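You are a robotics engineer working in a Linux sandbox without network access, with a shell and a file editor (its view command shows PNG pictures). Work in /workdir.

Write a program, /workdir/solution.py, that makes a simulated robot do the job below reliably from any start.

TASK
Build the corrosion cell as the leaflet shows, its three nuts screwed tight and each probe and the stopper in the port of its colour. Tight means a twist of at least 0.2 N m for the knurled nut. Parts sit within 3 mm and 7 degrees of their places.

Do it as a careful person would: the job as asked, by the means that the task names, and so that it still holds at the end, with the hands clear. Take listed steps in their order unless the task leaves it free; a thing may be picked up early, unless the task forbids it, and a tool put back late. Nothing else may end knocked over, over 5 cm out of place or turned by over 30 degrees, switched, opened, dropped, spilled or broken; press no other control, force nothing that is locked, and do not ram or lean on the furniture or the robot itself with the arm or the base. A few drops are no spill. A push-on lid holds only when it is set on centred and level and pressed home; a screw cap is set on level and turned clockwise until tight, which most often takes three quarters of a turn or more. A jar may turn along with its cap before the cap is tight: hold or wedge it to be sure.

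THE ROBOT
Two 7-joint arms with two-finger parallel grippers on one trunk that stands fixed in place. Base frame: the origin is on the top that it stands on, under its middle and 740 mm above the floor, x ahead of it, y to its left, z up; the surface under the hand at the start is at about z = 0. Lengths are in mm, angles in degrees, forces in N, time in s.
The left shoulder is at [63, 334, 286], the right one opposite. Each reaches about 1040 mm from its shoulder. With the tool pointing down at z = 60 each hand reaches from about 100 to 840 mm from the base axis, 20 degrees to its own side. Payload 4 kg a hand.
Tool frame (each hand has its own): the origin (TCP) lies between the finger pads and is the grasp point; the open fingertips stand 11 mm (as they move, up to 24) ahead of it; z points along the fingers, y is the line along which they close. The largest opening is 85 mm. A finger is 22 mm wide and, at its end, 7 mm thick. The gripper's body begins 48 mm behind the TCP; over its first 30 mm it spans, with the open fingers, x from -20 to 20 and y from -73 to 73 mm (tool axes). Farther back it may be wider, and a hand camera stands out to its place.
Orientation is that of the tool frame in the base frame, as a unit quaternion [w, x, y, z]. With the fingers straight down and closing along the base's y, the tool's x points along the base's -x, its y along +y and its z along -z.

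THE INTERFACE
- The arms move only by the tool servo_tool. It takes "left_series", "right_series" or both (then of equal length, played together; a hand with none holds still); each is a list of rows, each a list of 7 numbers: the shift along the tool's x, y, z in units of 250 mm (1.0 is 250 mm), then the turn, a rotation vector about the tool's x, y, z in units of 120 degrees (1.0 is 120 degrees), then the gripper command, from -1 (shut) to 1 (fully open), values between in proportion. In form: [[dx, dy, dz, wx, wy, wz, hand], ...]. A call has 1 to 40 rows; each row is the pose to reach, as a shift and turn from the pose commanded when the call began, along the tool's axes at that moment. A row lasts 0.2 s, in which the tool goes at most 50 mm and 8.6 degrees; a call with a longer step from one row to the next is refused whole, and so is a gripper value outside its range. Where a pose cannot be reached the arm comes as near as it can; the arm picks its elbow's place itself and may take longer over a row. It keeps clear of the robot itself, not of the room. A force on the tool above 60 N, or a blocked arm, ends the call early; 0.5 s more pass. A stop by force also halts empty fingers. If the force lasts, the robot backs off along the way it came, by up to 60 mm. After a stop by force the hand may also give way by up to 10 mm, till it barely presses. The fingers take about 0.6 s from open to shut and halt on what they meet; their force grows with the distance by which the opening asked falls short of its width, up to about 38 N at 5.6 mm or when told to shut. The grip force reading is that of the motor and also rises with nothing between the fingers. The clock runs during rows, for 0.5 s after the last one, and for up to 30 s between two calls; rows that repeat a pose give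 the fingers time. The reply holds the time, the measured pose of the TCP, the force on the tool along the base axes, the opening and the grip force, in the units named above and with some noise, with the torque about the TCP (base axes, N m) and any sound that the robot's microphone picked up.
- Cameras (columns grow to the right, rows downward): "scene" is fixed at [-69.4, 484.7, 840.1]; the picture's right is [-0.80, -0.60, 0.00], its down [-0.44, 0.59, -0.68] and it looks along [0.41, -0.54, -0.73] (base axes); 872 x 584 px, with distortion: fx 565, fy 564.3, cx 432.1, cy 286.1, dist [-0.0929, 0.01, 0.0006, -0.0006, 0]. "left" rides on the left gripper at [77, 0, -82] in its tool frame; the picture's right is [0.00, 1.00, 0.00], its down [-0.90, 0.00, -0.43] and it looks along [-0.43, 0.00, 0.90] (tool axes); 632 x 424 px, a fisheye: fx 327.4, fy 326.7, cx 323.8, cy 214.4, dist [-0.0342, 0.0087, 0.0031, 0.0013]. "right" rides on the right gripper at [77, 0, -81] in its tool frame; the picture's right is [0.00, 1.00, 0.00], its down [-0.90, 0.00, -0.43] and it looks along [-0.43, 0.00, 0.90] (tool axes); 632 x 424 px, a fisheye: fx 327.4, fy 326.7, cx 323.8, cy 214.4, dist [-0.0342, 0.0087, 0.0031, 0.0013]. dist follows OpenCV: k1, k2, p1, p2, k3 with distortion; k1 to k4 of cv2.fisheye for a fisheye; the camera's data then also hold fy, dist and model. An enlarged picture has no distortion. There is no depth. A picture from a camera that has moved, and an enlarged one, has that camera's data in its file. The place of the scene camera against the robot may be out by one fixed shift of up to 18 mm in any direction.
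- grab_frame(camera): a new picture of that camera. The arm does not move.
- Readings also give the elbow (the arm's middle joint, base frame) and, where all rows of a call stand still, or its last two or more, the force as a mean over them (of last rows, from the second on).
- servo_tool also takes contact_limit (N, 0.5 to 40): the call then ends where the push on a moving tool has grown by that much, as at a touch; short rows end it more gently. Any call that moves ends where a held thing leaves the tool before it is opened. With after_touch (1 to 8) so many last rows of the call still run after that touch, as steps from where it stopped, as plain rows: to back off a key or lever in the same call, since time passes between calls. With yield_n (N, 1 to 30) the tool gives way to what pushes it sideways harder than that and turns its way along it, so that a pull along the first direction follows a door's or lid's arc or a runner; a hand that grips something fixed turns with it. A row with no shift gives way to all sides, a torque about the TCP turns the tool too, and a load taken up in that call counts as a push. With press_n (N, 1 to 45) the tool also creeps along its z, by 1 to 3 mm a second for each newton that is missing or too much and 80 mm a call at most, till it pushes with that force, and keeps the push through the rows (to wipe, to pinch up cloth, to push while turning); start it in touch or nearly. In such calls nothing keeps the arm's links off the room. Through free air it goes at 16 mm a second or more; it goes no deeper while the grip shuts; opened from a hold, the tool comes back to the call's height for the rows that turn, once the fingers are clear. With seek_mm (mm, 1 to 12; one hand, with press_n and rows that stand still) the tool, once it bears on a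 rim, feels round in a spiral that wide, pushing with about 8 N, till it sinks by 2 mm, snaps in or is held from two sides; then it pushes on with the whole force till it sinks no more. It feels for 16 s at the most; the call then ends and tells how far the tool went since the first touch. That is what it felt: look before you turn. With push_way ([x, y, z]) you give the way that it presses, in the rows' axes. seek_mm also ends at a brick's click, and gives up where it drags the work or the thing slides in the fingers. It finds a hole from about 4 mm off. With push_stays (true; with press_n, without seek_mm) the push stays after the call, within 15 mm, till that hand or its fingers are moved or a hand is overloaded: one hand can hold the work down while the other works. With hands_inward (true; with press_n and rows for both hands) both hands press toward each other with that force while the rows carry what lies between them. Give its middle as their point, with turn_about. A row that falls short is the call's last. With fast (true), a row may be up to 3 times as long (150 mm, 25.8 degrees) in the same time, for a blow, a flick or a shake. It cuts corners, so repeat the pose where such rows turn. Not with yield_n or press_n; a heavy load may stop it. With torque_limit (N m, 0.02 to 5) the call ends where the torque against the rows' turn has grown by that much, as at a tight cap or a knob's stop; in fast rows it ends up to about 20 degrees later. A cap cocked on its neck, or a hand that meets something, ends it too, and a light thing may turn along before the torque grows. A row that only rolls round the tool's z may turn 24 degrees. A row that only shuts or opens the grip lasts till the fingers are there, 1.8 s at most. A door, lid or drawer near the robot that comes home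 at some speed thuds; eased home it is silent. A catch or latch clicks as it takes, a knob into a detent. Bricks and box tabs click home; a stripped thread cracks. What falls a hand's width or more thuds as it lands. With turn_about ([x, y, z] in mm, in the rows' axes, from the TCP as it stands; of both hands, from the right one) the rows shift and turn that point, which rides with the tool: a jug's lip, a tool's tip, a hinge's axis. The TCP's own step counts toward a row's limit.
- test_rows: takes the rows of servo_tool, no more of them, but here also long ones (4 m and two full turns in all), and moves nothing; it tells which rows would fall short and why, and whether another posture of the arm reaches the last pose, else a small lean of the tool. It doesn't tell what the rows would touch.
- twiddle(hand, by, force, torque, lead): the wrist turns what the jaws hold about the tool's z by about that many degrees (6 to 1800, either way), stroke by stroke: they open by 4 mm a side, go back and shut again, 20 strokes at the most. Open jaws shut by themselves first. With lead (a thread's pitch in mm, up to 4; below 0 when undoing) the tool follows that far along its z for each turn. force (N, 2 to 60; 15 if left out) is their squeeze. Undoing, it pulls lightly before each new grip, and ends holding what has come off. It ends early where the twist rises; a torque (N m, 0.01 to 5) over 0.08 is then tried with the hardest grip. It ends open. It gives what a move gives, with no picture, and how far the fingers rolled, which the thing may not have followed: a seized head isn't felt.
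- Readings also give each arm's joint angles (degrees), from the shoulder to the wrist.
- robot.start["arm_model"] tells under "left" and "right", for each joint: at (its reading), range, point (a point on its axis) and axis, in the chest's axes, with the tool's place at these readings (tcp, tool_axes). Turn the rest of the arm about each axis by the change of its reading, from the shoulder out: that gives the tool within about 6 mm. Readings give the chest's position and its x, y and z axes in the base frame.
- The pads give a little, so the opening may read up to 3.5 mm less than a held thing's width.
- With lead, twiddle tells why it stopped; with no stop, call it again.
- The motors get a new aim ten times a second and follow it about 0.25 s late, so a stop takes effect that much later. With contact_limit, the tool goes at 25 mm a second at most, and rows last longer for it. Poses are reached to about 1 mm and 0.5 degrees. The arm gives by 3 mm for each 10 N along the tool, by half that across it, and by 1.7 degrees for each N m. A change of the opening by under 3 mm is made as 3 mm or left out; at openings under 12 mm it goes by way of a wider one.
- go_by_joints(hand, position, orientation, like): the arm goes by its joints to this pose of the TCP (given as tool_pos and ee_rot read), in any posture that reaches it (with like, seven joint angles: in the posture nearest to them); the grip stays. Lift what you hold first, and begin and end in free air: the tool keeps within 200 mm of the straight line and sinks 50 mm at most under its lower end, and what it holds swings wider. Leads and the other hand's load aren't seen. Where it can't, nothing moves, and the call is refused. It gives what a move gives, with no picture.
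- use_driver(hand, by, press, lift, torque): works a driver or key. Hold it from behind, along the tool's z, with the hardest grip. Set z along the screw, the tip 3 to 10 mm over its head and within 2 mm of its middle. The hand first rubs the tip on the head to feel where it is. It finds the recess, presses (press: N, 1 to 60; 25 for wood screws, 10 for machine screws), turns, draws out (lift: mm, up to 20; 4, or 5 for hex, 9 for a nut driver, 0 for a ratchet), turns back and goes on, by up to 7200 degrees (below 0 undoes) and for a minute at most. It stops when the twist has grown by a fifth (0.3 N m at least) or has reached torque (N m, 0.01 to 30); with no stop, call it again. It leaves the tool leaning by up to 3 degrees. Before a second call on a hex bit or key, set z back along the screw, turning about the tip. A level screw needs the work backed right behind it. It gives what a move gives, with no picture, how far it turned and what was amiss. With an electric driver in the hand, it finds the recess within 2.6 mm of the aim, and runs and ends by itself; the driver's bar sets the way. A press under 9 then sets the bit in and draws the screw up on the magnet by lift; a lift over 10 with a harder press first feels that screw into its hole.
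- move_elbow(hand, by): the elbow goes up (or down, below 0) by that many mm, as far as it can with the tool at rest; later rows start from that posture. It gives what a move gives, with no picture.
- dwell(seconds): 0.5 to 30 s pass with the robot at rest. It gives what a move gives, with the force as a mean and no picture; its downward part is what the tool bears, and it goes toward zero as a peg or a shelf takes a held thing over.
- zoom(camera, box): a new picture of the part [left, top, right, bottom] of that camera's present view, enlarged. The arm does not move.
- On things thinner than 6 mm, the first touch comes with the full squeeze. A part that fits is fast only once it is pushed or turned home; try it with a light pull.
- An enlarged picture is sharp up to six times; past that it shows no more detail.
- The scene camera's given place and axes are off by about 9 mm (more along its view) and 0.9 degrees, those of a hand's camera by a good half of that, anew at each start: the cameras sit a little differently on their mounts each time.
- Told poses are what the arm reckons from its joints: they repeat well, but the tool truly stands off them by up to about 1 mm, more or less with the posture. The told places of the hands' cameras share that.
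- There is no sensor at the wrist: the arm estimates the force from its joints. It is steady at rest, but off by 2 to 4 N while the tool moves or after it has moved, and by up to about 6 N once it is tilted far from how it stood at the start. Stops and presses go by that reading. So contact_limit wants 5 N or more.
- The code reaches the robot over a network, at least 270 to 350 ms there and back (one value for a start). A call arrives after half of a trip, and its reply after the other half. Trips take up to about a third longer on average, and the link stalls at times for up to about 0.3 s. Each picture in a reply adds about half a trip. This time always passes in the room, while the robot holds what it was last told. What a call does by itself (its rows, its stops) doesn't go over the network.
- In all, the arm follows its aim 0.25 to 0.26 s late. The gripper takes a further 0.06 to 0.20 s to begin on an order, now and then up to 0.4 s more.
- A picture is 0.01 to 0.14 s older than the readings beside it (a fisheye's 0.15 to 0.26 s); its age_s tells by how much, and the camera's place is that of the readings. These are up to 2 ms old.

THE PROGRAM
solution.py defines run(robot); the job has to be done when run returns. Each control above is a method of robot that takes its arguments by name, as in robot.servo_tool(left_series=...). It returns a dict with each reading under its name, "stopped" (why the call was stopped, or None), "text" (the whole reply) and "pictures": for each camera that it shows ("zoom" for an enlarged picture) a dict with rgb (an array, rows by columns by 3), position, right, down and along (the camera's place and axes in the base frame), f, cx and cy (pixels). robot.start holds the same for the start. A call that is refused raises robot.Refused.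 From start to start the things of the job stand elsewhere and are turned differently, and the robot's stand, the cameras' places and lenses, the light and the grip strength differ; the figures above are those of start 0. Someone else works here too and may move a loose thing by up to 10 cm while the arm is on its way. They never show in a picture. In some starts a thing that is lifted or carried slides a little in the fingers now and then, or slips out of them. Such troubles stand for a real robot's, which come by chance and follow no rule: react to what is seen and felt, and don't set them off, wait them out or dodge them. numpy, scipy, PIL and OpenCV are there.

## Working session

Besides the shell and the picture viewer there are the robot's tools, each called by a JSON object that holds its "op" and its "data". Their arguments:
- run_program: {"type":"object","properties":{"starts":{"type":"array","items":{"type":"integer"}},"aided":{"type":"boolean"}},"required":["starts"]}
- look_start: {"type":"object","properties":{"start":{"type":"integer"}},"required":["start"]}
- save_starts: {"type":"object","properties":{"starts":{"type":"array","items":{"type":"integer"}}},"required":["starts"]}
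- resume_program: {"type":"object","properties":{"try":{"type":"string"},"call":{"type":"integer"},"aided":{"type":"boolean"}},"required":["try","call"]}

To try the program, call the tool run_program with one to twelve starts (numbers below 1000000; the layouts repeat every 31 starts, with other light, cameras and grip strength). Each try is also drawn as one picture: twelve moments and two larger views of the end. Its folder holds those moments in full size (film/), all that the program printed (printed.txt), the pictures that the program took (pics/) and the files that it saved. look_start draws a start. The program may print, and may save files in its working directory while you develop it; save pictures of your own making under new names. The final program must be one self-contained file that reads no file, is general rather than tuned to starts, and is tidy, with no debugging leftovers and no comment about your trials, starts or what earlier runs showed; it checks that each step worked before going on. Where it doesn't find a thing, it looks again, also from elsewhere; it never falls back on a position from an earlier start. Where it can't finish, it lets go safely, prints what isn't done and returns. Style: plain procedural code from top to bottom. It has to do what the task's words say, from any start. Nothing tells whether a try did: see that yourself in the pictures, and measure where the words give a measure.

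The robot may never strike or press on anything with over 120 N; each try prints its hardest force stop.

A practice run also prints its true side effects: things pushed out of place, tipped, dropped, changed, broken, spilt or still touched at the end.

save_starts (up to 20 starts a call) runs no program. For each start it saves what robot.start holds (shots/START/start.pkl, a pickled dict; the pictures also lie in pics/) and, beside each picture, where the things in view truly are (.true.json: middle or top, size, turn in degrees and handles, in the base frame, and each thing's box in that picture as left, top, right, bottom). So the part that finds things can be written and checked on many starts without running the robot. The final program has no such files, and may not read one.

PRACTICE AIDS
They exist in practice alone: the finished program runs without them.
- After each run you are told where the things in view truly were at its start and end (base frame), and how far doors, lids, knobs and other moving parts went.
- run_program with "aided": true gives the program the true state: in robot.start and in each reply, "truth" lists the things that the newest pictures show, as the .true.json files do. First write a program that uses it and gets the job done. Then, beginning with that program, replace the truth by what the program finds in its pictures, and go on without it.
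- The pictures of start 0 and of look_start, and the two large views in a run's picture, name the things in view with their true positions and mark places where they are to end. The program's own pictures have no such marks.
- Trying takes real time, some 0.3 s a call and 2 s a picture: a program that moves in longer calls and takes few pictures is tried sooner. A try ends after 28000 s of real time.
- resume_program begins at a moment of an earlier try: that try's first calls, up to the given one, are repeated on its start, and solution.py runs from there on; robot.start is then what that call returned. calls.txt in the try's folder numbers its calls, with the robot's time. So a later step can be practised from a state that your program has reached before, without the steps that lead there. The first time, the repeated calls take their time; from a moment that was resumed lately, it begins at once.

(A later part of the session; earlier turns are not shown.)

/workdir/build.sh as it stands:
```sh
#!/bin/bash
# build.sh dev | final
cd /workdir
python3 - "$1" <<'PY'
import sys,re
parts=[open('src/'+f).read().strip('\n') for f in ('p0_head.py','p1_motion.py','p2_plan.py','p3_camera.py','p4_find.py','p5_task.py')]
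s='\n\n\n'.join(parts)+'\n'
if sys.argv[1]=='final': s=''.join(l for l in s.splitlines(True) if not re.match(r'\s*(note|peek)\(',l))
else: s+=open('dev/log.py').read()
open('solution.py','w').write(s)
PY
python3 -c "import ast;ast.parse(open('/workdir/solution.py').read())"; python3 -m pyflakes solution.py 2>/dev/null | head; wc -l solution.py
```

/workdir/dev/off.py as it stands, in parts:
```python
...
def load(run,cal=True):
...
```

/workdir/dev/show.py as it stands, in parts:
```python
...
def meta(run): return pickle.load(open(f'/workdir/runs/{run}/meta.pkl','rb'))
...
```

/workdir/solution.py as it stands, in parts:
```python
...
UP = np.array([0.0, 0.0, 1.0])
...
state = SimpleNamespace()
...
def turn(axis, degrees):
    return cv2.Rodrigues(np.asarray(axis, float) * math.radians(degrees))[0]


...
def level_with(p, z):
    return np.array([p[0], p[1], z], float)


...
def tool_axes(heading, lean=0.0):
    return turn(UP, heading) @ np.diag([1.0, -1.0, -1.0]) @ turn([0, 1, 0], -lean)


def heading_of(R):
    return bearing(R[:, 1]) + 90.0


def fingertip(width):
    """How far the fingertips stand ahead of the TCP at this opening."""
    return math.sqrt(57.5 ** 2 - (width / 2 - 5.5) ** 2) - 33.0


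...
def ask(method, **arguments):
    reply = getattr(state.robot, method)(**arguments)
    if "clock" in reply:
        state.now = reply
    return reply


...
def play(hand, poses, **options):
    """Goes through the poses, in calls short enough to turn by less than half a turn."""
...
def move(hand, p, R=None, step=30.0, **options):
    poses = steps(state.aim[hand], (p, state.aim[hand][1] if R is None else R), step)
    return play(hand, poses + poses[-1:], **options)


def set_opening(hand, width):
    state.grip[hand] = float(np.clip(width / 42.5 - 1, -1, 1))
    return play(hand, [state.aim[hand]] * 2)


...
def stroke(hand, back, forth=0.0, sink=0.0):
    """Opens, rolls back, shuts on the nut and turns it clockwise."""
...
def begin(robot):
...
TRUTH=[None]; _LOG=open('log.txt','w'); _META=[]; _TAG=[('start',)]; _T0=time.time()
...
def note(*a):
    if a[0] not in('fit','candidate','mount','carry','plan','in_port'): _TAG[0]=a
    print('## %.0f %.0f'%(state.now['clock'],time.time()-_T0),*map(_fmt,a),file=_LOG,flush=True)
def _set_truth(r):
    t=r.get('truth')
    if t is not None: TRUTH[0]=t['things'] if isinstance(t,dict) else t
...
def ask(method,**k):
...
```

```bash
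cd /workdir && cat src/p5_task.py | sed -n 1,330p
```

```text
# ---------------------------------------------------------------- taking, carrying and setting down

def seat_of(name):
    """Where a part belongs, going by the newest sight of the base or the lid."""
    base, lid, kind = state.things["base"], state.things["lid"], state.things[name].kind
    if kind == "probe":
        port = PROBES[name][2]
        at = on(lid, SHAPES["lid"].height * UP if port is None else PORT_RADIUS * spoke(port) + LID_THICKNESS * UP)
    elif kind == "nut":
        at = on(lid, STUD_RADIUS * spoke(state.studs[name]) + (SEAT_HEIGHT[kind] - SEAT_HEIGHT["lid"]) * UP)
    else:
        at = on(base, SEAT_HEIGHT[kind] * UP)
    return as_goal(new_thing(name, at, yaw_of(base)), seat=True)


def is_seated(name):
    thing, seat = state.things[name], seat_of(name)
    aligned = tilt_of(thing) < 4 and (name != "lid" or abs(wrap(yaw_of(thing) - yaw_of(seat))) < 3)
    return aligned and np.linalg.norm(thing.at - seat.at) < 2.5


def holds(plan):
    return state.grip[plan.hand] == -1 and opening(plan.hand) > 2 and state.now[plan.hand + "_grasp_force"] > 10


def holds_as_planned(plan):
    """Whether the opening is the thing's width. A makeshift grip may turn the thing, so any width will do for it."""
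    return holds(plan) and (plan.makeshift or -3.6 < opening(plan.hand) - plan.width < 2.5)


def hold_on(thing, hand):
    """A thing's place and axes in the tool's frame."""
    p, R = tool_pose(hand)
    return SimpleNamespace(at=R.T @ (thing.at - p), axes=R.T @ thing.axes)


def square_up(hold, kind, grip):
    """Corrects a hold for the pads having centred the thing and set its axis along their faces."""
    axis, pinch = hold.axes[:, 2], (fingertip(grip.width) - 8) * UP
    R = turn(np.cross(axis, axis * [1, 0, 1]), math.degrees(1))
    hold.at, hold.axes = pinch + R @ (hold.at - pinch), R @ hold.axes
    hold.at[1] = -grip.side * SHAPES[kind].wall


def follow(name, hand):
    """Notes a held thing where the tool now has it."""
    thing, (p, R) = state.things[name], tool_pose(hand)
    thing.at, thing.axes = p + R @ state.hold.at, R @ state.hold.axes


def let_go(hand, way):
    set_opening(hand, opening(hand) + 13)
    p, R = state.aim[hand]
    play(hand, steps((p, R), (p + 25 * way, R), 8) + steps((p + 25 * way, R), (p + 110 * way, R), 30))


def take(name, plan):
    """Looks at a thing from above and from close by, grips it and lifts it. Tells whether it did."""
    thing, hand = state.things[name], plan.hand
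    planned = copy_of(thing)
    p, R = grip_pose(thing, plan.take, plan)
    way = way_in(thing.kind, R)
    set_opening(hand, plan.width + plan.play)
    if not travel(hand, p + HOVER * way, R) or not reaches(hand, p, R):
        return False
    for stand_off in (45, 0):
        note("take", name, stand_off)
        seen = sight(name, look(hand), either_way_up=True)
        as_planned = seen and apart(thing.at, planned.at) < 6 and np.linalg.norm(rotvec(thing.axes @ planned.axes.T)) < 10
        aim = grip_pose(thing, plan.take, plan)[0] + stand_off * way
        if not as_planned or move(hand, aim, R, contact_limit=12)["stopped"]:
            move(hand, p + HOVER * way, R, step=15)
            if not seen:
                find_again(name, hand)
            return False
    set_opening(hand, 0)
    if not holds_as_planned(plan):
        set_opening(hand, max(opening(hand), plan.width) + 13)
        move(hand, p + HOVER * way, R, step=15)
        return False
    note("gripped", name)
    state.hold, thing.in_port = hold_on(thing, hand), False
    if not plan.makeshift:
        square_up(state.hold, thing.kind, plan)
    move(hand, aim + 110 * way, R, step=15)
    return True


def pose_for(plan):
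    """The tool's pose that has the held thing level at the plan's goal."""
    R = tool_axes(plan.leave, plan.lean + plan.tip)
    R = righting(R @ state.hold.axes[:, 2]) @ R
    if plan.goal.seat and plan.goal.kind == "lid":
        R = turn(UP, yaw_of(plan.goal) - bearing(R @ state.hold.axes[:, 0])) @ R
    return plan.goal.at - R @ state.hold.at, R


def plan_route(name, plan, over_goal, leaving, arriving, twist):
    """How a held thing passes all others on its way to a pose over its goal: best low, and over the bare table.

    The hand climbs to a first pose with the axes leaving, goes from start to end, and comes down from a last pose with
    the axes arriving. It twists either early, from first to start, or late, from end to last.
    """
    hand, shape, here = plan.hand, SHAPES[state.things[name].kind], state.aim[plan.hand]
    load = state.hold.at + drum(shape.radius, -rod_of(name), shape.height, 16) @ state.hold.axes.T
    boxes, rows = np.vstack([hand_boxes(plan.width), [[load.min(0), load.max(0)]]]), obstacles([name])
    bystanders, lowest, best = obstacles([name, *state.cell]), max(here[0][2], over_goal[0][2]), None
    for z in np.arange(lowest, max(lowest, 370) + 1, 15):
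        first, last = within_reach(hand, level_with(here[0], z), leaving), within_reach(hand, level_with(over_goal[0], z), arriving)
        climbs = [steps(low, high, 40) for low, high in ((here, first), (over_goal, last))]
        for early, bow in itertools.product({twist, 0.0}, (0, -70, 70, -140, 140)):
            starts = [(first[0], turn(UP, angle) @ leaving) for angle in np.linspace(0, early, 8)]
            ends = [(last[0], turn(UP, angle) @ arriving) for angle in np.linspace(early - twist, 0, 8)]
            poses = route(hand, starts[-1], ends[0], bow)
            passed = starts + poses + ends + [pose for climb in climbs for pose in climb[len(climb) // 2:]]
            lack = max(0.0, 18 - min(room(boxes, *pose, rows) for pose in passed))
            cost = lack + z / 50 + abs(bow) / 100 + 0.5 * (early != twist) + 0.4 * overflown(poses, bystanders)
            if cost < cost_of(best):
                best = SimpleNamespace(first=first, start=starts[-1], end=ends[0], last=last, early=early, bow=bow, cost=cost)
        if best.cost < z / 50 + 0.3:
            break
    note("carry", name, best.cost, best.first[0][2], best.bow, best.early, twist)
    return best


def carry(name, plan):
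    """Takes a held thing to a place over its goal. Tells whether it got there."""
    hand, kind = plan.hand, state.things[name].kind
    (p0, R0), (p, R) = state.aim[hand], pose_for(plan)
    p = p + max(plan.goal.entry + 50, 110 - plan.goal.at[2]) * way_in(kind, R)
    leaving, arriving = [tool_axes(heading_of(axes)) if plan.tip else axes for axes in (R0, R)]
    twist = twist_of(hand, p, arriving) - twist_of(hand, p0, leaving)
    twist = twist if (plan.tip or not plan.lean) and abs(twist) > 40 else 0.0
    way = plan_route(name, plan, (p, R), leaving, arriving, twist)
    going = (way.first[0][2] < p0[2] + 2 and not plan.tip) or not move(hand, *way.first, step=25)["stopped"]
    if going and way.early:
        going = swing(hand, *way.start) and holds(plan)
    going = going and not play(hand, route(hand, state.aim[hand], way.end, way.bow))["stopped"]
    if going and way.early != twist:
        going = swing(hand, *way.last) and holds(plan)
    return going and not move(hand, p, R, step=25)["stopped"] and np.linalg.norm(tool_pose(hand)[0] - p) < 10


def sight_load(name, plan):
    """Measures anew how a thing sits in the grip and where its seat is. Tells whether both are still there."""
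    hand, kind = plan.hand, state.things[name].kind
    view = look(hand)
    follow(name, hand)
    if not holds(plan):
        return False
    if sight_held(name, view):
        state.hold = hold_on(state.things[name], hand)
    if plan.goal.seat and kind != "lid" and apart(state.things[name].at, plan.goal.at) < 20:
        if not sight_cell(view) and "lid" not in state.cell:
            return False
        plan.goal = seat_of(name)
    return True


def has_caught(name, plan):
    """Whether a thing that was lowered has stopped short of its goal. On the table it may come down with one edge first."""
    thing, highest = state.things[name], plan.goal.at[2] + (2 if plan.goal.entry else 12)
    follow(name, plan.hand)
    note("touch", name, thing.at - plan.goal.at)
    if thing.at[2] > highest:
        sight_load(name, plan)
    return holds(plan) and thing.at[2] > highest


def set_down(name, plan):
    """Lowers a held thing to its goal by sight and then by touch; where it catches, feels round and tries to the side."""
    thing, hand, entry = state.things[name], plan.hand, plan.goal.entry
    note("over", name)
    if not sight_load(name, plan):
        return False
    for nudge in NUDGES:
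        p, R = pose_for(plan)
        move(hand, p + (entry + 10) * UP, R, step=6, contact_limit=12)
        note("enter", name, nudge)
        if not sight_load(name, plan):
            return False
        p, R = pose_for(plan)
        p = p + turn(UP, heading_of(R)) @ [*nudge, 0]
        above = (p + (entry + 8) * UP, R)
        poses = steps(state.aim[hand], above, 3) + [above] + steps(above, (p - 3 * UP, R), 3)
        play(hand, poses + poses[-1:], contact_limit=8)
        caught = has_caught(name, plan)
        if caught and plan.goal.seat and thing.kind != "probe":
            play(hand, [state.aim[hand]] * 2, press_n=8, seek_mm=3, push_way=(R.T @ -UP).tolist())
            caught = has_caught(name, plan)
        if not caught:
            return holds(plan)
        move(hand, state.aim[hand][0] + (plan.goal.at[2] + entry + 10 - thing.at[2]) * UP, step=6)
    return False


def deliver(name, plan):
    """Carries a held thing to the plan's goal and leaves it there. Tells whether it did; if not, it may still be held."""
    thing, hand = state.things[name], plan.hand
    note("lifted", name)
    arrived = sight_load(name, plan) and carry(name, plan) and set_down(name, plan)
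    if holds(plan) and not arrived:
        return False
    follow(name, hand)
    if apart(thing.at, plan.goal.at) < 6:
        thing.at[2], thing.axes = plan.goal.at[2], righting(thing.axes[:, 2]) @ thing.axes
        thing.in_port = plan.goal.seat and name in PROBES
    if arrived:
        let_go(hand, way_in(thing.kind, state.aim[hand][1]))
    note("after", name)
    if plan.makeshift or not (arrived and sight_left(name, look(hand))):
        find_again(name, hand)
    return arrived


def sight_left(name, view):
    """Checks on a thing that the hand has just left, and on the cell that it may stand in."""
    thing = state.things[name]
    if name != "lid" and apart(thing.at, state.things["base"].at) < PLATE_HALF:
        sight_cell(view)
    return stands_in_port(thing, view) if thing.in_port else sight(name, view)


def study_base(hand, heading):
    """Looks at the base from close above, and for it if it is not there."""
    p, R = grip_pose(seat_of("lid"), heading, new_grip("lid"))
    set_opening(hand, 85)
    note("study", "base")
    if travel(hand, p + 90 * UP, R) and not sight_cell(look(hand)):
        before, parts = state.things["base"], {name: state.things.pop(name) for name in state.cell[1:]}
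        find_again("base", hand)
        state.things.update(parts)
        move_cell(before)


def put_back(name, plan, origin):
    """Returns a held thing that did not go in to where it was taken from."""
    deliver(name, SimpleNamespace(**{**vars(plan), "leave": plan.take, "tip": 0.0, "goal": as_goal(origin)}))
    if holds(plan):
        raise Unfinished(f"the {name} goes neither to its seat nor back")
    if "lid" not in state.cell:
        study_base(plan.hand, plan.leave)


def fit_part(name):
    """Brings a part to its seat, by way of the table where no one grip does it, and tries again after a mishap."""
    shunned = []
    for _ in range(24):
        plan = plan_move(name, seat_of(name), shunned)
        if not plan:
            raise Unfinished(f"no grip reaches the {name}")
        note("plan", name, plan)
        if name == "lid" and plan.goal.seat:
            study_base(plan.hand, plan.leave)  # The lid will hide it.
            plan.goal = seat_of(name)
        origin = copy_of(state.things[name])
        if take(name, plan):
            if deliver(name, plan) and is_seated(name):
                state.cell.append(name)
                return
            if holds(plan):
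                put_back(name, plan, origin)
        shunned = shunned + [plan] if apart(origin.at, state.things[name].at) < 6 else []
    raise Unfinished(f"the {name} does not go to its seat")


# ---------------------------------------------------------------- the nuts

def stroke(hand, back, forth=0.0, sink=0.0):
    """Opens, rolls back, shuts on the nut and turns it clockwise."""
    p, R = state.aim[hand]
    loose = (SHAPES["nut"].width + 10) / 42.5 - 1
    out = np.linspace(0, back, math.ceil(back / 22.5) + 1).tolist() + [back]
    home = np.linspace(0, 1, math.ceil(forth / 22.5) + 1).tolist() + [1.0]
    rows = [[0, 0, 0, 0, 0, -angle / 120, loose] for angle in out]
    rows += [[0, 0, share * sink / 250, 0, 0, (share * forth - back) / 120, -1] for share in home]
    reply = ask("servo_tool", **{hand + "_series": rows})
    state.grip[hand] = -1.0
    track(hand, p + sink * R[:, 2], R @ turn(UP, forth - back), sure=not reply["stopped"])


def resists(hand):
    """Takes a new grip on the nut and turns slowly. Tells whether the twist rises to what is asked for."""
    stroke(hand, 60)
    p, R = state.aim[hand]
    return bool(play(hand, [(p, R @ turn(UP, angle)) for angle in np.arange(2.5, 61, 2.5)], torque_limit=TIGHT)["stopped"])


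def view_of_stud(name, hand):
    """A new view of a nut on its stud, with the cell and so the stud measured anew."""
    view = look(hand)
    sight_cell(view)
    state.things[name].at = level_with(seat_of(name).at, state.things[name].at[2])
    return view


def turn_nut(name, stance, degrees):
    """Turns a nut on its stud, stroke by stroke, and measures its height afterward. Tells whether it is tight."""
    nut, hand = state.things[name], stance.hand
    p, R = grip_pose(nut, stance.heading, stance)
    set_opening(hand, SHAPES["nut"].width + 13)
    if not travel(hand, p + 60 * UP, R):
        raise Unfinished(f"the {hand} arm finds no way to the {name}")
    note("stand", name)
    if not sight(name, view_of_stud(name, hand)) or move(hand, *grip_pose(nut, stance.heading, stance), contact_limit=12)["stopped"]:
        raise Unfinished(f"the fingers do not get round the {name}")
    count = max(1, round((degrees - 60) / (2 * stance.sweep)))
    sink = min(PITCH * degrees / 360, max(0.0, thread_left(name)))
    for k in range(count):
        stroke(hand, stance.sweep * (2 if k else 1), 2 * stance.sweep, sink / count)
        if not holds_as_planned(stance):
            raise Unfinished(f"the {name} is no longer between the fingers")
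    tight = resists(hand)
    set_opening(hand, SHAPES["nut"].width + 13)
    move(hand, state.aim[hand][0] + 60 * UP, step=15)
    nut.at = nut.at - sink * UP
    note("turned", name, tight)
    sight_height(name, view_of_stud(name, hand))
    note("gains", name, tight, thread_left(name))
    return tight and thread_left(name) < 0.75 * THREAD


def thread_left(name):
    """How far a nut stands above the lid."""
    return state.things[name].at[2] - state.things["lid"].at[2] - LID_THICKNESS


def handiest_nut(stud):
    """Of the nuts that are not on a stud yet, the one that is easiest to bring to this one."""
    options = []
```

```bash
cd /workdir && cat src/p5_task.py | sed -n 330,700p; cat dev/log.py; cat dev/exp_torque.py
```

```text
    options = []
    for name in [name for name in NUTS if name not in state.studs]:
        state.studs[name] = stud
        plan = plan_move(name, seat_of(name), ())
        del state.studs[name]
        options.append((cost_of(plan) + 30 * bool(plan and not plan.goal.seat), name))
    return min(options)[1]


def fit_nuts():
    """Runs all three nuts down to just short of the lid, so that it is not pulled askew, then tightens them in turn.

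    The pads slip on a nut only at more than the twist asked for, so the strokes cannot overdo it.
    """
    stances = {}
    for stud in STUD_BEARINGS:
        name = handiest_nut(stud)
        state.studs[name] = stud
        fit_part(name)
        stances[name] = plan_stance(name)
        turn_nut(name, stances[name], 360 * (THREAD / PITCH - 0.5))
    for degrees in (600, 420):
        for name in state.studs:
            turn_nut(name, stances[name], degrees)
    loose = list(state.studs)
    for degrees in (240, 600, 600, 600):
        loose = [name for name in loose if not turn_nut(name, stances[name], degrees)]
    if loose:
        print(f"Turned home, but not felt to be tight: {', '.join(loose)}.")


# ---------------------------------------------------------------- the job

def begin(robot):
    state.robot, state.now = robot, robot.start
    state.aim = {hand: tool_pose(hand) for hand in HANDS}
    state.trust, state.grip = dict.fromkeys(HANDS, 1), dict.fromkeys(HANDS, 1.0)
    state.parked, state.calibrated = dict.fromkeys(HANDS, False), dict.fromkeys(HANDS, False)
    state.mounts = {hand: np.zeros(6) for hand in HANDS}
    state.things, state.cell, state.studs, state.table_tone = {}, ["base"], {}, {}


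def clear_hands():
    """Sets down by touch whatever a hand still holds, and takes both hands away."""
    for hand in HANDS:
        if state.grip[hand] == -1 and opening(hand) > 1.5:
            move(hand, level_with(state.aim[hand][0], 20), step=5, contact_limit=8)
            let_go(hand, UP)
    for hand in HANDS:
        park(hand)


def run(robot):
    begin(robot)
    to_do = ["disc", "cap", "tube", "lid", "nuts", *PROBES]
    try:
        survey()
        while to_do:
            if to_do[0] == "nuts":
                fit_nuts()
            else:
                fit_part(to_do[0])
            del to_do[0]
    except (Unfinished, robot.Refused) as trouble:
        print(f"Stopped: {trouble}. Not done: {', '.join(to_do)}.")
    clear_hands()


import pickle, time, traceback
TRUTH=[None]; _LOG=open('log.txt','w'); _META=[]; _TAG=[('start',)]; _T0=time.time()
def _fmt(x):
    if isinstance(x,SimpleNamespace): return '{'+' '.join(f'{k}={_fmt(v)}' for k,v in vars(x).items())+'}'
    if isinstance(x,(float,np.floating)): return '%.2f'%x
    if isinstance(x,dict): return ' '.join(f'{k}={_fmt(v)}' for k,v in x.items())
    if isinstance(x,list): return '['+' '.join(map(_fmt,x))+']'
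    if isinstance(x,np.ndarray): return str(x.round(2).tolist())
    return str(x)
def note(*a):
    if a[0] not in('fit','candidate','mount','carry','plan','in_port'): _TAG[0]=a
    print('## %.0f %.0f'%(state.now['clock'],time.time()-_T0),*map(_fmt,a),file=_LOG,flush=True)
def _set_truth(r):
    t=r.get('truth')
    if t is not None: TRUTH[0]=t['things'] if isinstance(t,dict) else t
_ask=ask; _N=[0]
def ask(method,**k):
    h=k.get('hand') or k.get('camera') or ('left' if 'left_series' in k else 'right' if 'right_series' in k else None)
    opts={a:b for a,b in k.items() if a not in('left_series','right_series','hand','like','orientation')}
    try: r=_ask(method,**k)
    except state.robot.Refused as e:
        print('   REFUSED',method,h,_fmt(opts)[:200],str(e)[:300],file=_LOG,flush=True); raise
    _N[0]+=1
    extra=[l[:260] for l in r['text'].split('\n') if l and not l.startswith(('left_','right_','chest','clock','truth','left joints','right joints'))]
    if method=='grab_frame':
        _set_truth(r)
        tag=_TAG[0]; nm=tag[1] if len(tag)>1 and isinstance(tag[1],str) else ''
        if TRUTH[0] and nm in state.things:
            th=state.things[nm]; key={'probe':nm.replace('first ','').replace('second ',''),'base':'cell base'}.get(th.kind,th.kind)
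            c=[t for t in TRUTH[0] if t['name'].endswith(key) and (th.kind=='probe' or t['name']!='gas tube')]
            c.sort(key=lambda t:np.linalg.norm(np.array(t['centre'])-tool_pose(h)[0]))
            print('   truth',len(_META),[(t['centre'],t['yaw'],t['tilt'],t['foot_top_z']) for t in c[:1]],file=_LOG,flush=True)
    elif method=='test_rows':
        if 'every row' not in r['text']: print('  ',_N[0],'test_rows',r['text'][:400],file=_LOG,flush=True)
    elif method not in('dwell','zoom') and h:
        print('  ',_N[0],method[:5],h[0],r[h+'_tool_pos'],'F',r[h+'_wrist_force'],'Tz',r[h+'_torque'][2],'w',r[h+'_width'],r[h+'_grasp_force'],'j',[round(v) for v in r[h+'_joint angles']],{a:b for a,b in opts.items() if a!='position'} or '',extra or '',file=_LOG,flush=True)
    return r
_make_view=make_view
def make_view(hand,picture,p,width):
    _META.append(dict(tag=tuple(_fmt(x) if not isinstance(x,(str,int,float)) else x for x in _TAG[0]),hand=hand,picture={k:v for k,v in picture.items() if k!='rgb'},p=list(p),width=width,truth=TRUTH[0],call=_N[0],mount=state.mounts[hand].copy(),things={n:(t.kind,t.at.copy(),t.axes.copy(),{'in_port':t.in_port}) for n,t in state.things.items()}))
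    print('   view',len(_META)-1,file=_LOG,flush=True)
    cv2.imwrite('v%03d.png'%(len(_META)-1),picture['rgb'][...,::-1])
    pickle.dump(_META,open('meta.pkl','wb'))
    return _make_view(hand,picture,p,width)
_run=run
def run(robot):
    _set_truth(robot.start)
    try: _run(robot)
    except Exception:
        traceback.print_exc(file=_LOG); _LOG.flush(); print('CRASH')
    note('end')

def _stair(trial,start,step,n):
    L=start; seq=[]
    for k in range(n):
        hit=trial(L); seq.append((round(L,3),hit)); L=max(step,L+(step if hit else -step)*(2 if k<4 else 1))
    return np.mean([l for l,h in seq[5:]]),' '.join('%g%s'%(l,'+' if h else '-') for l,h in seq)
def run(robot):
    _set_truth(robot.start); begin(robot)
    try:
        survey(); fit_part('tube'); fit_part('lid')
        name=handiest_nut(90.0); state.studs[name]=90.0; fit_part(name); st=plan_stance(name); hand=st.hand
        turn_nut(name,st,360*7); note('seated',name)
        nut=state.things[name]; p,R=grip_pose(nut,st.heading,st); p[2]=grip_pose(new_thing(name,level_with(nut.at,state.things['lid'].at[2]+10)),st.heading,st)[0][2]
        move(hand,p+60*UP,R); move(hand,p,R,contact_limit=12)
        def trial(L,grip,rate):
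            set_opening(hand,38); move(hand,p,R@turn(UP,-25)); set_opening(hand,0 if grip else 34)
            p1,R1=state.aim[hand]
            return bool(play(hand,[(p1,R1@turn(UP,a)) for a in np.arange(rate,51,rate)],torque_limit=L)['stopped'])
        for grip in (1,0):
            m,s=_stair(lambda L:trial(L,grip,2.5),0.3 if grip else 0.15,0.03,18); print('grip' if grip else 'air','%.3f'%m,s,state.now[hand+'_grasp_force'])
        for grip in (1,0):
            T=[]
            for k in range(8):
                set_opening(hand,38); move(hand,p,R@turn(UP,-25+3*k)); set_opening(hand,0 if grip else 34); p1,R1=state.aim[hand]
                r=play(hand,[(p1,R1@turn(UP,a)) for a in np.arange(2,21,2)]); T.append(r[hand+'_torque'][2])
            print('after',grip,T,'%.3f'%np.mean(T))
        def push(L,grip):
            set_opening(hand,38); move(hand,p+9*UP,R); set_opening(hand,0 if grip else 34); p1,R1=state.aim[hand]
            r=play(hand,[(p1-d*UP,R1) for d in np.arange(2,(15 if grip else 9),2)],contact_limit=L); note('push',L,r[hand+'_wrist_force'],r[hand+'_tool_pos'][2]-p[2])
            return bool(r['stopped'])
        m,s=_stair(lambda L:push(L,1),14,1.5,14); print('push %.1f'%m,s)
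        set_opening(hand,40); move(hand,p+60*UP,R)
    except Exception:
        traceback.print_exc(file=_LOG); _LOG.flush(); print('CRASH')
    note('end')
```

```bash
cd /workdir && ls runs/025_start668 | head -20; sed -n 625,640p runs/025_start668/calls.txt | cut -c1-220; python3 - <<'E'
import pickle
m=pickle.load(open('runs/025_start668/meta.pkl','rb'))
for t in m[-1]['truth']: print(t)
E
grep -n "^   63[0-4] " runs/025_start668/log.txt | cut -c1-300
```

```text
calls.txt
film
film.png
log.txt
meta.pkl
pics
printed.txt
solution.py
v000.png
v001.png
v002.png
v003.png
v004.png
v005.png
v006.png
v007.png
v008.png
v009.png
v010.png
v011.png
625 1556.7 s servo_tool
626 1564.1 s servo_tool
627 1568.7 s servo_tool
628 1570.8 s servo_tool
629 1572.2 s servo_tool
630 1574.0 s servo_tool
631 1575.3 s dwell
632 1575.6 s grab_frame
633 1577.1 s servo_tool
634 1578.9 s servo_tool
635 1582.9 s go_by_joints
636 1584.5 s servo_tool
637 1584.8 s test_rows
638 1586.1 s dwell
639 1586.3 s grab_frame
640 1590.6 s servo_tool
{'name': 'cell base', 'centre': [308.0, 95.0, 61.0], 'size': [170.0, 170.0, 121.0], 'yaw': -99.0, 'tilt': 0, 'foot_top_z': [0.0, 121.0]}
{'name': 'masking cap', 'centre': [307.0, 96.0, 25.0], 'size': [51.0, 51.0, 12.0], 'yaw': 168.0, 'tilt': 0, 'foot_top_z': [19.0, 31.0]}
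{'name': 'cell tube', 'centre': [308.0, 96.0, 54.0], 'size': [109.0, 109.0, 80.0], 'yaw': 22.0, 'tilt': 0, 'foot_top_z': [14.0, 94.0]}
{'name': 'cell lid', 'centre': [316.0, 94.0, 109.0], 'size': [166.0, 149.0, 30.0], 'yaw': -99.0, 'tilt': 0, 'foot_top_z': [94.0, 124.0]}
{'name': 'graphite electrode', 'centre': [324.0, 128.0, 87.0], 'size': [17.0, 17.0, 91.0], 'yaw': -102.0, 'tilt': 0, 'foot_top_z': [42.0, 133.0]}
{'name': 'graphite electrode', 'centre': [313.0, 60.0, 87.0], 'size': [17.0, 17.0, 91.0], 'yaw': -142.0, 'tilt': 0, 'foot_top_z': [42.0, 133.0]}
{'name': 'gas tube', 'centre': [343.0, 90.0, 86.0], 'size': [17.0, 17.0, 104.0], 'yaw': -113.0, 'tilt': 0, 'foot_top_z': [34.0, 138.0]}
{'name': 'temperature probe', 'centre': [282.0, 121.0, 91.0], 'size': [17.0, 17.0, 83.0], 'yaw': 178.0, 'tilt': 0, 'foot_top_z': [50.0, 133.0]}
{'name': 'port stopper', 'centre': [276.0, 79.0, 109.0], 'size': [17.0, 17.0, 42.0], 'yaw': 157.0, 'tilt': 0, 'foot_top_z': [88.0, 130.0]}
{'name': 'reference electrode', 'centre': [308.0, 95.0, 95.0], 'size': [17.0, 17.0, 115.0], 'yaw': -172.0, 'tilt': 0, 'foot_top_z': [38.0, 153.0]}
{'name': 'knurled nut', 'centre': [274.0, 35.0, 112.0], 'size': [26.0, 26.0, 16.0], 'yaw': -164.0, 'tilt': 0, 'foot_top_z': [104.0, 120.0]}
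{'name': 'knurled nut', 'centre': [294.0, 163.0, 112.0], 'size': [26.0, 26.0, 16.0], 'yaw': 70.0, 'tilt': 0, 'foot_top_z': [104.0, 120.0]}
{'name': 'knurled nut', 'centre': [376.0, 85.0, 112.0], 'size': [26.0, 26.0, 16.0], 'yaw': -12.0, 'tilt': 0, 'foot_top_z': [104.0, 120.0]}
{'name': 'electrode holder', 'centre': [319.0, -147.0, 50.0], 'size': [164.0, 110.0, 100.0], 'yaw': -72.0, 'tilt': 0, 'foot_top_z': [0.0, 100.0]}
{'name': 'leaflet', 'centre': [587.0, -74.0, 133.0], 'size': [420.0, 193.0, 265.0], 'yaw': -84.0, 'tilt': 0, 'foot_top_z': [0.0, 265.0]}
{'name': 'inspection tray', 'centre': [310.0, -750.0, 120.0], 'size': [300.0, 240.0, 20.0], 'yaw': -90.0, 'tilt': 0, 'foot_top_z': [110.0, 130.0]}
927:   630 servo l [375.0, 84.0, 192.1] F [-0.4, 0.8, 2.3] Tz -0.1 w 39.9 0.0 j [15, 23, -31, 104, 14, 56, 27]  
935:   633 servo l [375.0, 83.9, 191.9] F [-0.1, 0.9, 2.3] Tz -0.1 w 36.8 0.2 j [15, 23, -31, 104, 14, 56, 27]  
936:   634 servo l [374.3, 83.3, 330.5] F [0.1, -1.0, 1.2] Tz -0.03 w 36.8 0.0 j [13, 15, -33, 87, 8, 80, 32]  
```

```bash
cd /workdir && cat src/p2_plan.py
```

```text
# ---------------------------------------------------------------- choosing grips that reach and touch nothing

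def beads(points, radius=0.0):
    points = np.asarray(points, float)
    return np.column_stack([points, np.full(len(points), radius)])


def body(thing):
    """A thing's upper surface, as beads: rows of x, y, z and radius."""
    if thing.kind == "base":
        side = np.linspace(-PLATE_HALF, PLATE_HALF, 15)
        studs = [STUD_RADIUS * spoke(a) + z * UP for a in STUD_BEARINGS for z in np.arange(STUD_TOP - 3, 14, -6)]
        parts = [beads(grid(side, side, [PLATE_TOP])), beads(circle(58.5, 22, 60), 3), beads(studs, 3)]
    elif thing.kind == "holder":
        x, y = HOLDER_HALF
        parts = [beads(grid(np.linspace(-x, x, 21), np.linspace(-y, y, 15), [HOLDER_TOP])),
                 beads(grid(np.linspace(-x, x, 15), [-y, y], [20, 40, 60, 80])),
                 beads(grid([-x, x], np.linspace(-y, y, 11), [20, 40, 60, 80])),
                 beads(grid(np.linspace(-x, x, 21), [-y - 4, y + 4], [4]))]
    elif thing.kind == "leaflet":
        panel = grid(np.linspace(-LEAFLET_HALF, LEAFLET_HALF, 29), np.linspace(0, LEAFLET_DEPTH, 23), [0])
        parts = [beads(panel + np.outer(panel[:, 1], UP) * LEAFLET_TOP / LEAFLET_DEPTH, 2 + 4 * panel[:, 1] / LEAFLET_DEPTH)]
    elif thing.kind == "lid":
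        rim = lid_rim(LID_THICKNESS, 60)
        parts = [beads(rim), beads(rim * [0.6, 0.6, 1]), beads(circle(BOSS_RADIUS, SHAPES["lid"].height, 12))]
    else:
        shape = SHAPES[thing.kind]
        top = shape.height + (8 if thing.kind == "probe" else 0)
        parts = [beads(circle(shape.radius, z, int(shape.radius) + 4)) for z in np.arange(top, 0, -20)]
    rows = np.vstack(parts)
    return np.column_stack([on(thing, rows[:, :3]), rows[:, 3]])


def robot_body():
    """The trunk between the arms, and the arms' own columns."""
    pole = np.linspace([0, 0, 105], [-180, 0, 800], 50)
    plate = grid(np.linspace(-118, 76, 21), np.linspace(-32, 32, 7), [88, 112])
    parts = [beads(pole, 21), beads(plate, 3), beads(grid([0], [0], np.arange(0, 70, 10)), 54)]
    for x, y, z in SHOULDER.values():
        parts += [beads(grid([x], [y], np.arange(0, z, 15)), 51), beads([[x, y, z]], 76)]
    return np.vstack(parts)


def obstacles(without=()):
    return np.vstack([robot_body()] + [body(thing) for name, thing in state.things.items() if name not in without])


def hand_boxes(width):
    """The hand in its own frame, as the low and high corners of boxes."""
    half, tip = width / 2, fingertip(width)
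    span = 64 + width / 8
    return np.array([
        [[-11, half, tip - 12], [11, half + 8, tip]],
        [[-11, -half - 8, tip - 12], [11, -half, tip]],
        [[-11, half, tip - 45], [11, half + 13, tip - 12]],
        [[-11, -half - 13, tip - 45], [11, -half, tip - 12]],
        [[-19, 0.7 * half, -60], [19, half + 33, tip - 41]],
        [[-19, -half - 33, -60], [19, -0.7 * half, tip - 41]],
        [[-20, -span, -100], [20, span, -55]],
        [[-38, -42, -330], [38, 42, -82]],
        [[-54, -20, -118], [-30, 20, -82]],
        [[30, -16, -125], [104, 16, -78]],
        [[30, -50, -165], [82, 50, -138]],
    ], float)


def room(boxes, p, R, rows):
    """The least distance from boxes that ride on the tool to these beads, up to 40 mm."""
    local = (rows[:, :3] - p) @ R
    low, high = boxes[:, 0].min(0), boxes[:, 1].max(0)
    near = (np.abs(local - (low + high) / 2) < (high - low) / 2 + rows[:, 3:] + 40).all(1)
    outside = np.maximum(np.maximum(boxes[:, :1] - local[near], local[near] - boxes[:, 1:]), 0)
    return (np.linalg.norm(outside, axis=2) - rows[near, 3]).min(initial=40.0)


def lowest_points(boxes, p, R):
    return p[2] + np.minimum(boxes[:, 0] * R[2], boxes[:, 1] * R[2]).sum(1)


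def clears_table(p, R):
    """Whether all of the hand but the fingers stays well above the table."""
    return lowest_points(hand_boxes(40)[4:], p, R).min() > 18


def clearance(p, R, width, way, rows):
    """The least distance from the hand to these beads as it comes down, and then along way to the pose."""
    boxes = hand_boxes(width)
    rows = rows[rows[:, 2] + rows[:, 3] > lowest_points(boxes, p, R).min() - 1]
    offsets = [back * way for back in (0, 35, 80, HOVER)] + [HOVER * way + up * UP for up in (70, 150)]
    return min(room(boxes, p + offset, R, rows) for offset in offsets)


def strain(hand, p, R):
    """How awkward a pose is for the arm; infinite where it is out of reach."""
    distance = np.linalg.norm(wrist_of(hand, p, R))
    if not 262 < distance < 700:
        return math.inf
    joints, twist = posture(hand, p, R), twist_of(hand, p, R)
    swing_angle, _, _, _, roll, bend, spin = np.abs(joints)
    if joints[5] < -15:  # The wrist gets there by rolling round, not by bending back.
        roll, spin = 180 - roll, 180 - spin
    if swing_angle > 150 or bend > 110 or roll > 135 or abs(twist) > 165:
        return math.inf
    twist_when_upright = twist + wrap(bearing(wrist_of(hand, p, R)) - bearing(p - SHOULDER[hand]))
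    near_limits = 2 * max(0, spin - 140, abs(twist) - 150, abs(twist_when_upright) - 150) + max(0, bend - 95)
    return (spin / 60) ** 2 + (roll / 40) ** 2 + near_limits + max(0, 310 - distance, distance - 630) / 5


def pose_cost(hand, p, R, width, way, rows):
    cost = strain(hand, p, R)
    if math.isinf(cost):
        return cost
    least = clearance(p, R, width, way, rows)
    return math.inf if least < 3 else cost + 60 / least


def new_grip(kind, lean=0.0, tip=0.0, side=1):
    """A way to hold a thing. tip: the change of lean on the way; side: of the tube's axis; play: of the open fingers."""
    return SimpleNamespace(lean=lean, tip=tip, side=side, width=SHAPES[kind].width, play=20.0, makeshift=False)


def makeshift_grips(thing, lean):
    """Ways to get a lying thing out of a tight place: the pads skew to its axis, or on its rod. along: where on its axis."""
    shape, rod = SHAPES[thing.kind], rod_of(thing.name)
    ways = [(skew, shape.height / 2, np.abs(spoke(skew)) @ [shape.width, shape.height, 0]) for skew in SKEWS.get(thing.kind, ())]
    ways += [(skew, -along, 2 * ROD_RADIUS + 0.4 * abs(skew)) for along in np.arange(rod - 8, 12, -20) for skew in (0, 20, -20)]
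    ways += [(90, (shape.height - rod) / 2, shape.height + rod)] if 0 < rod < 30 else []
    return [SimpleNamespace(lean=lean, tip=0.0, side=1, width=float(width), play=11.0, makeshift=True, skew=skew, along=along)
            for skew, along, width in ways]


def grip_pose(thing, heading, grip):
    """Where the tool stands when it holds a thing, the pads clear of what it rests on now and after the tip."""
    shape, R, axis = SHAPES[thing.kind], tool_axes(heading, grip.lean), thing.axes[:, 2]
    gap = 3.0 if thing.kind == "disc" and grip.lean else shape.gap
    pad, on_rod = np.array([11 * R[:, 0], 8 * R[:, 2]]), grip.makeshift and grip.along < 0
    if grip.makeshift:
        pinch = on(thing, grip.along * UP) - (shape.radius - 12) * R[:, 2]
    else:
        pinch = thing.at + grip.side * shape.wall * R[:, 1] + (gap + np.abs(pad @ axis).sum()) * axis
    for up in (UP, R @ tool_axes(heading, grip.lean + grip.tip)[2]):
        floor = on(thing, -rod_of(thing.name) * UP) @ up - 2 if on_rod else underside(thing, up) + 2.5
        pinch = pinch + max(0.0, floor + np.abs(pad @ up).sum() - pinch @ up) * up
    return pinch - (fingertip(grip.width) - 8) * R[:, 2], R


def way_in(kind, R):
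    """Probes are approached and left straight from above, everything else along the fingers."""
    return UP if kind == "probe" else -R[:, 2]


def snags(thing, way, rows):
    """Whether a thing that is drawn off along a slanting way runs into these beads."""
    shape = SHAPES[thing.kind]
    local = (rows[:, :3] - middle_of(thing) - np.outer([30, 60, 90, HOVER], way)[:, None]) @ thing.axes
    inside = (np.hypot(local[..., 0], local[..., 1]) - shape.radius < rows[:, 3] + 3) & (np.abs(local[..., 2]) - shape.height / 2 < rows[:, 3] + 3)
    return way[2] < 0.999 and inside.any()


def pose_costs(hand, thing, poses, width, rows):
    """What speaks against each of these poses of a hand at a thing."""
    p, R = poses[0]
    rows = rows[np.hypot(*(rows[:, :2] - p[:2]).T) < 260 + 2 * SHAPES[thing.kind].wall + 450 * math.hypot(*R[:2, 2])]
    costs = np.array([pose_cost(hand, p, R, min(width, 85), way_in(thing.kind, R), rows) for p, R in poses])
    return np.array([cost + 40 * (cost < math.inf and snags(thing, way_in(thing.kind, R), rows)) for cost, (_, R) in zip(costs, poses)])


def facings(thing):
    """The headings at which the pads can close across a thing, each set with the thing's tilt toward them."""
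    if lie_of(thing) != 90:
        return [(HEADINGS, lie_of(thing))]
    azimuth, tilt = np.array([bearing(thing.axes[:, 2])]), tilt_of(thing)
    return [(azimuth, tilt), (azimuth + 180, -tilt)]


def grips(thing, goal, leans):
    """The ways to take a thing and have it lie as at goal, the plainest first: cost, grip, first and last headings."""
    kind, shape, options = thing.kind, SHAPES[thing.kind], []
    for (firsts, before), (lasts, after), lean in itertools.product(facings(thing), facings(goal), leans):
        tip = wrap(after - before)
        cost = max(abs(lean), abs(lean + tip)) + max(0, tip) / 3 * (kind == "probe")
        if abs(tip) < 120 and abs(wrap(lean - before)) <= shape.slant:
            options += [(cost, new_grip(kind, lean, tip, side), firsts, lasts) for side in ((1, -1) if shape.wall else (1,))]
        if lie_of(thing) == lie_of(goal) == 90 and abs(tip) < 20 and lean in LEANS:
            options += [(abs(lean) + (20 if grip.skew == 90 else 60), grip, firsts + grip.skew, lasts + grip.skew)
                        for grip in makeshift_grips(thing, lean)]
    return sorted(options, key=lambda option: option[0])


def plan_carry(thing, goal, leans, shunned=()):
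    """The cheapest way for one hand to take a thing and set it down at goal, or None."""
    rows, keyed = obstacles([thing.name]), goal.seat and thing.kind == "lid"
    best = None
    for askew, grip, firsts, lasts in grips(thing, goal, leans):
        if cost_of(best) < askew + 12:
            break
        lasts = lasts + (wrap(yaw_of(goal) - yaw_of(thing)) if keyed else 0.0)
        p, R = grip_pose(thing, firsts[0], grip)
        hold, last = (thing.at - p) @ R, tool_axes(lasts[0], grip.lean + grip.tip)
        if not (clears_table(p, R) and clears_table(goal.at - last @ hold, last)):
            continue
        taking = [grip_pose(thing, heading, grip) for heading in firsts]
        for hand in HANDS:
            take = pose_costs(hand, thing, taking, grip.width + grip.play, rows)
            for earlier in shunned:
                if (earlier.hand, earlier.lean) == (hand, grip.lean):
                    take[np.abs(wrap(firsts - earlier.take)) < 25] += 15
            if np.isinf(take).all():
                continue
            leaving = [(goal.at - R @ hold, R) for R in [tool_axes(heading, grip.lean + grip.tip) for heading in lasts]]
            leave = pose_costs(hand, goal, leaving, grip.width + 12, rows)
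            i = np.argmin(take + leave if keyed else take)
            j = i if keyed else np.argmin(leave)
            if askew + take[i] + leave[j] < cost_of(best):
                best = SimpleNamespace(**vars(grip), hand=hand, take=firsts[i], leave=lasts[j], goal=goal, cost=askew + take[i] + leave[j])
    return best


def cost_of(plan):
    return plan.cost if plan else math.inf


def as_goal(thing, seat=False):
    """A goal is the thing as it is to end. Its entry is how far it goes into something on the way there."""
    entry = ENTRY[thing.kind] if seat and thing.kind in ENTRY else 0.0 if lie_of(thing) else rod_of(thing.name)
    return SimpleNamespace(**{**vars(thing), "entry": entry, "seat": seat})


def off_table(at):
    """How far a place lies outside that part of the table on which the kit and the robot stand."""
    return (state.table @ [at[0], at[1], 1]).max()


def resting_goals(name, lie=0):
    """Ways to put a thing down on the bare table so that it can be taken again, the roomiest places first."""
    rows, shape = obstacles([name]), SHAPES[state.things[name].kind]
    rows = rows[rows[:, 2] - rows[:, 3] < 200]
    radius = math.hypot(shape.radius, shape.height / 2 + rod_of(name)) if lie == 90 else shape.radius
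    places = []
    for at in grid(np.arange(130, 521, 20), np.arange(-400, 401, 20), [0]):
        free = (np.hypot(*(rows[:, :2] - at[:2]).T) - rows[:, 3]).min() - radius
        reach = [apart(at, SHOULDER[hand]) for hand in HANDS]
        if free > 15 and off_table(at) < -radius and max(reach) < 660 and min(reach) > 200:
            places.append((min(free, 90) - 0.1 * abs(min(reach) - 400), at))
    chosen = []
    for _, at in sorted(places, key=lambda place: -place[0]):
        if all(apart(at, other) > 50 for other in chosen):
            chosen.append(at)
    return [as_goal(laid(name, at, lie, yaw)) for at in chosen[:8] for yaw in (range(0, 360, 45) if lie == 90 else [0])]


def plan_righting(thing, seat, shunned):
    """Plans the next step for a thing that has fallen over: to upright, or to lie where it can be set upright."""
    uprights = [seat] if thing.kind == "probe" else resting_goals(thing.name)[:3]

    def to_upright(start, shunned=()):
        return min([plan_carry(start, goal, TIPPING_LEANS, shunned) for goal in uprights], key=cost_of, default=None)

    best = to_upright(thing, shunned)
    least = cost_of(best)
    for k, goal in enumerate(resting_goals(thing.name, 90) if lie_of(thing) else ()):
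        if least < 100 + 2 * k:
            break
        first = plan_carry(thing, goal, TIPPING_LEANS, shunned)
        onward = min(cost_of(first and to_upright(goal)), 110 if lie_of(thing) == 180 else math.inf)  # Lying, it can still be turned.
        cost = max(cost_of(first), onward) + 25
        if cost < least:
            best, least = first, cost
    if not best and lie_of(thing) == 180:
        best = min([plan_carry(thing, goal, LEANS, shunned) for goal in resting_goals(thing.name, 180)[:2]], key=cost_of, default=None)
    return best


def plan_move(name, seat, shunned):
    """Plans the way to the seat; where no upright grip does it, the way to a resting place on the table."""
    thing = state.things[name]
    if name == "tube" and lie_of(thing) == 90:  # Its two ends are alike.
        plans = [(plan_righting(end, seat, shunned), end) for end in (thing, upended(thing))]
        best, state.things[name] = min(plans, key=lambda pair: cost_of(pair[0]) + 100 * bool(pair[0] and lie_of(pair[0].goal)))
        return best
    if tilt_of(thing) > 4:
        return plan_righting(thing, seat, shunned)
    if thing.kind == "probe":
        return plan_carry(thing, seat, LEANS[:7], shunned)
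    best = plan_carry(thing, seat, (0,), shunned)
    least = cost_of(best)
    for goal in resting_goals(name) if least > 35 else ():
        goal.axes = thing.axes
        onward = plan_carry(goal, seat, (0,))
        first = plan_carry(thing, goal, LEANS, shunned) if cost_of(onward) + 15 < least else None
        if first and max(first.cost - abs(first.lean), onward.cost) + 15 < least:
            best, least = first, max(first.cost - abs(first.lean), onward.cost) + 15
        if least < 45 and not best.goal.seat:
            break
    return best


def plan_stance(name):
    """The hand, the middle heading and the sweep to either side with which a nut on its stud can be turned."""
    grip = new_grip("nut")
    poses, rows = [grip_pose(state.things[name], heading, grip) for heading in HEADINGS], obstacles([name])
    costs = {hand: pose_costs(hand, state.things[name], poses, grip.width + 16, rows) for hand in HANDS}
    options = []
    for hand in HANDS:
        for tens in (9, 7, 5, 3):
            worst = ndimage.maximum_filter1d(costs[hand], 2 * tens + 1, mode="wrap")
            options.append((worst.min() + 4 * (9 - tens), hand, HEADINGS[np.argmin(worst)], 10.0 * tens))
    cost, hand, heading, sweep = min(options)
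    if math.isinf(cost):
        raise Unfinished(f"no hand can turn the {name}")
    return SimpleNamespace(**vars(grip), hand=hand, heading=heading, sweep=sweep)


def overflown(poses, rows):
    """At how many of these poses the tool stands over one of these beads."""
    return sum((np.hypot(*(rows[:, :2] - p[:2]).T) - rows[:, 3]).min() < 35 for p, _ in poses)


def route(hand, first, last, bow=0.0):
    """Poses from one pose to another at its height. The wrist goes straight, but for a bow and the arm's own column."""
    wrists = [wrist_of(hand, *pose) for pose in (first, last)]
    (a0, a1), (r0, r1) = [bearing(wrist) for wrist in wrists], [math.hypot(*wrist[:2]) for wrist in wrists]
    t0, t1 = [twist_of(hand, *pose) for pose in (first, last)]
    lean0, lean1 = [turn(UP, -heading_of(R)) @ R for _, R in (first, last)]
    span, poses = (a1 - a0) / 180, [first]
    for s in np.linspace(0.125, 1, 8):
        chord = max(np.sinc(span), 0.0) / (np.sinc(span * (1 - s)) * (1 - s) / r0 + np.sinc(span * s) * s / r1)
        radius = r1 if s == 1 else max(chord + bow * math.sin(math.pi * s), min(r0, r1, 230))
        azimuth = a0 + s * (a1 - a0)
        R = turn(UP, azimuth + t0 + s * (t1 - t0)) @ turn(rotvec(lean1 @ lean0.T), s) @ lean0
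        p = level_with(SHOULDER[hand] + radius * spoke(azimuth) + WRIST_TO_TCP * R[:, 2], first[0][2])
        poses += steps(poses[-1], within_reach(hand, p, R), 36)
    return poses[1:]
```

```bash
cd /workdir && cat > dev/exp_press.py <<'E'

def yaws(label):
    r=state.robot.grab_frame(camera='scene'); _set_truth(r)
    out=[(t['centre'],t['yaw'],t['tilt']) for t in TRUTH[0] if t['name'] in('knurled nut','cell base')]
    print(label,out)
def run(robot):
    _set_truth(robot.start); begin(robot); hand='left'
    state.grip[hand]=39.9/42.5-1
    try:
        p0,R=state.aim[hand]; R=tool_axes(heading_of(R)); c=np.array([375.5,84.2,0.])
        yaws('start')
        p=level_with(c,132.5)
        move(hand,p+60*UP,R); move(hand,p,R,contact_limit=12)
        for k in range(2):
            stroke(hand,40,40); r=ask('dwell',seconds=1); print('stroke',r['left_torque'],r['left_grasp_force'],r['left_width'])
        set_opening(hand,40); move(hand,p+40*UP,R); yaws('E1')
        for force in (15,25,35,45):
            set_opening(hand,13); z=120+fingertip(13)
            move(hand,level_with(c,z+6),R@turn(UP,-30)); r=move(hand,level_with(c,z-3),step=2,contact_limit=6)
            p1,R1=state.aim[hand]
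            r=play(hand,[(p1,R1)]*5+[(p1,R1@turn(UP,a)) for a in np.arange(4,61,4)],press_n=force)
            print('press',force,r['left_tool_pos'],r['left_wrist_force'],r['left_torque'],r['stopped'])
            move(hand,level_with(c,z+20),step=5); yaws('E2 %d'%force)
    except Exception:
        traceback.print_exc(file=_LOG); _LOG.flush(); print('CRASH')
    note('end')
E
./build.sh dev; cat dev/exp_press.py >> solution.py
```

```text
1886 solution.py
```

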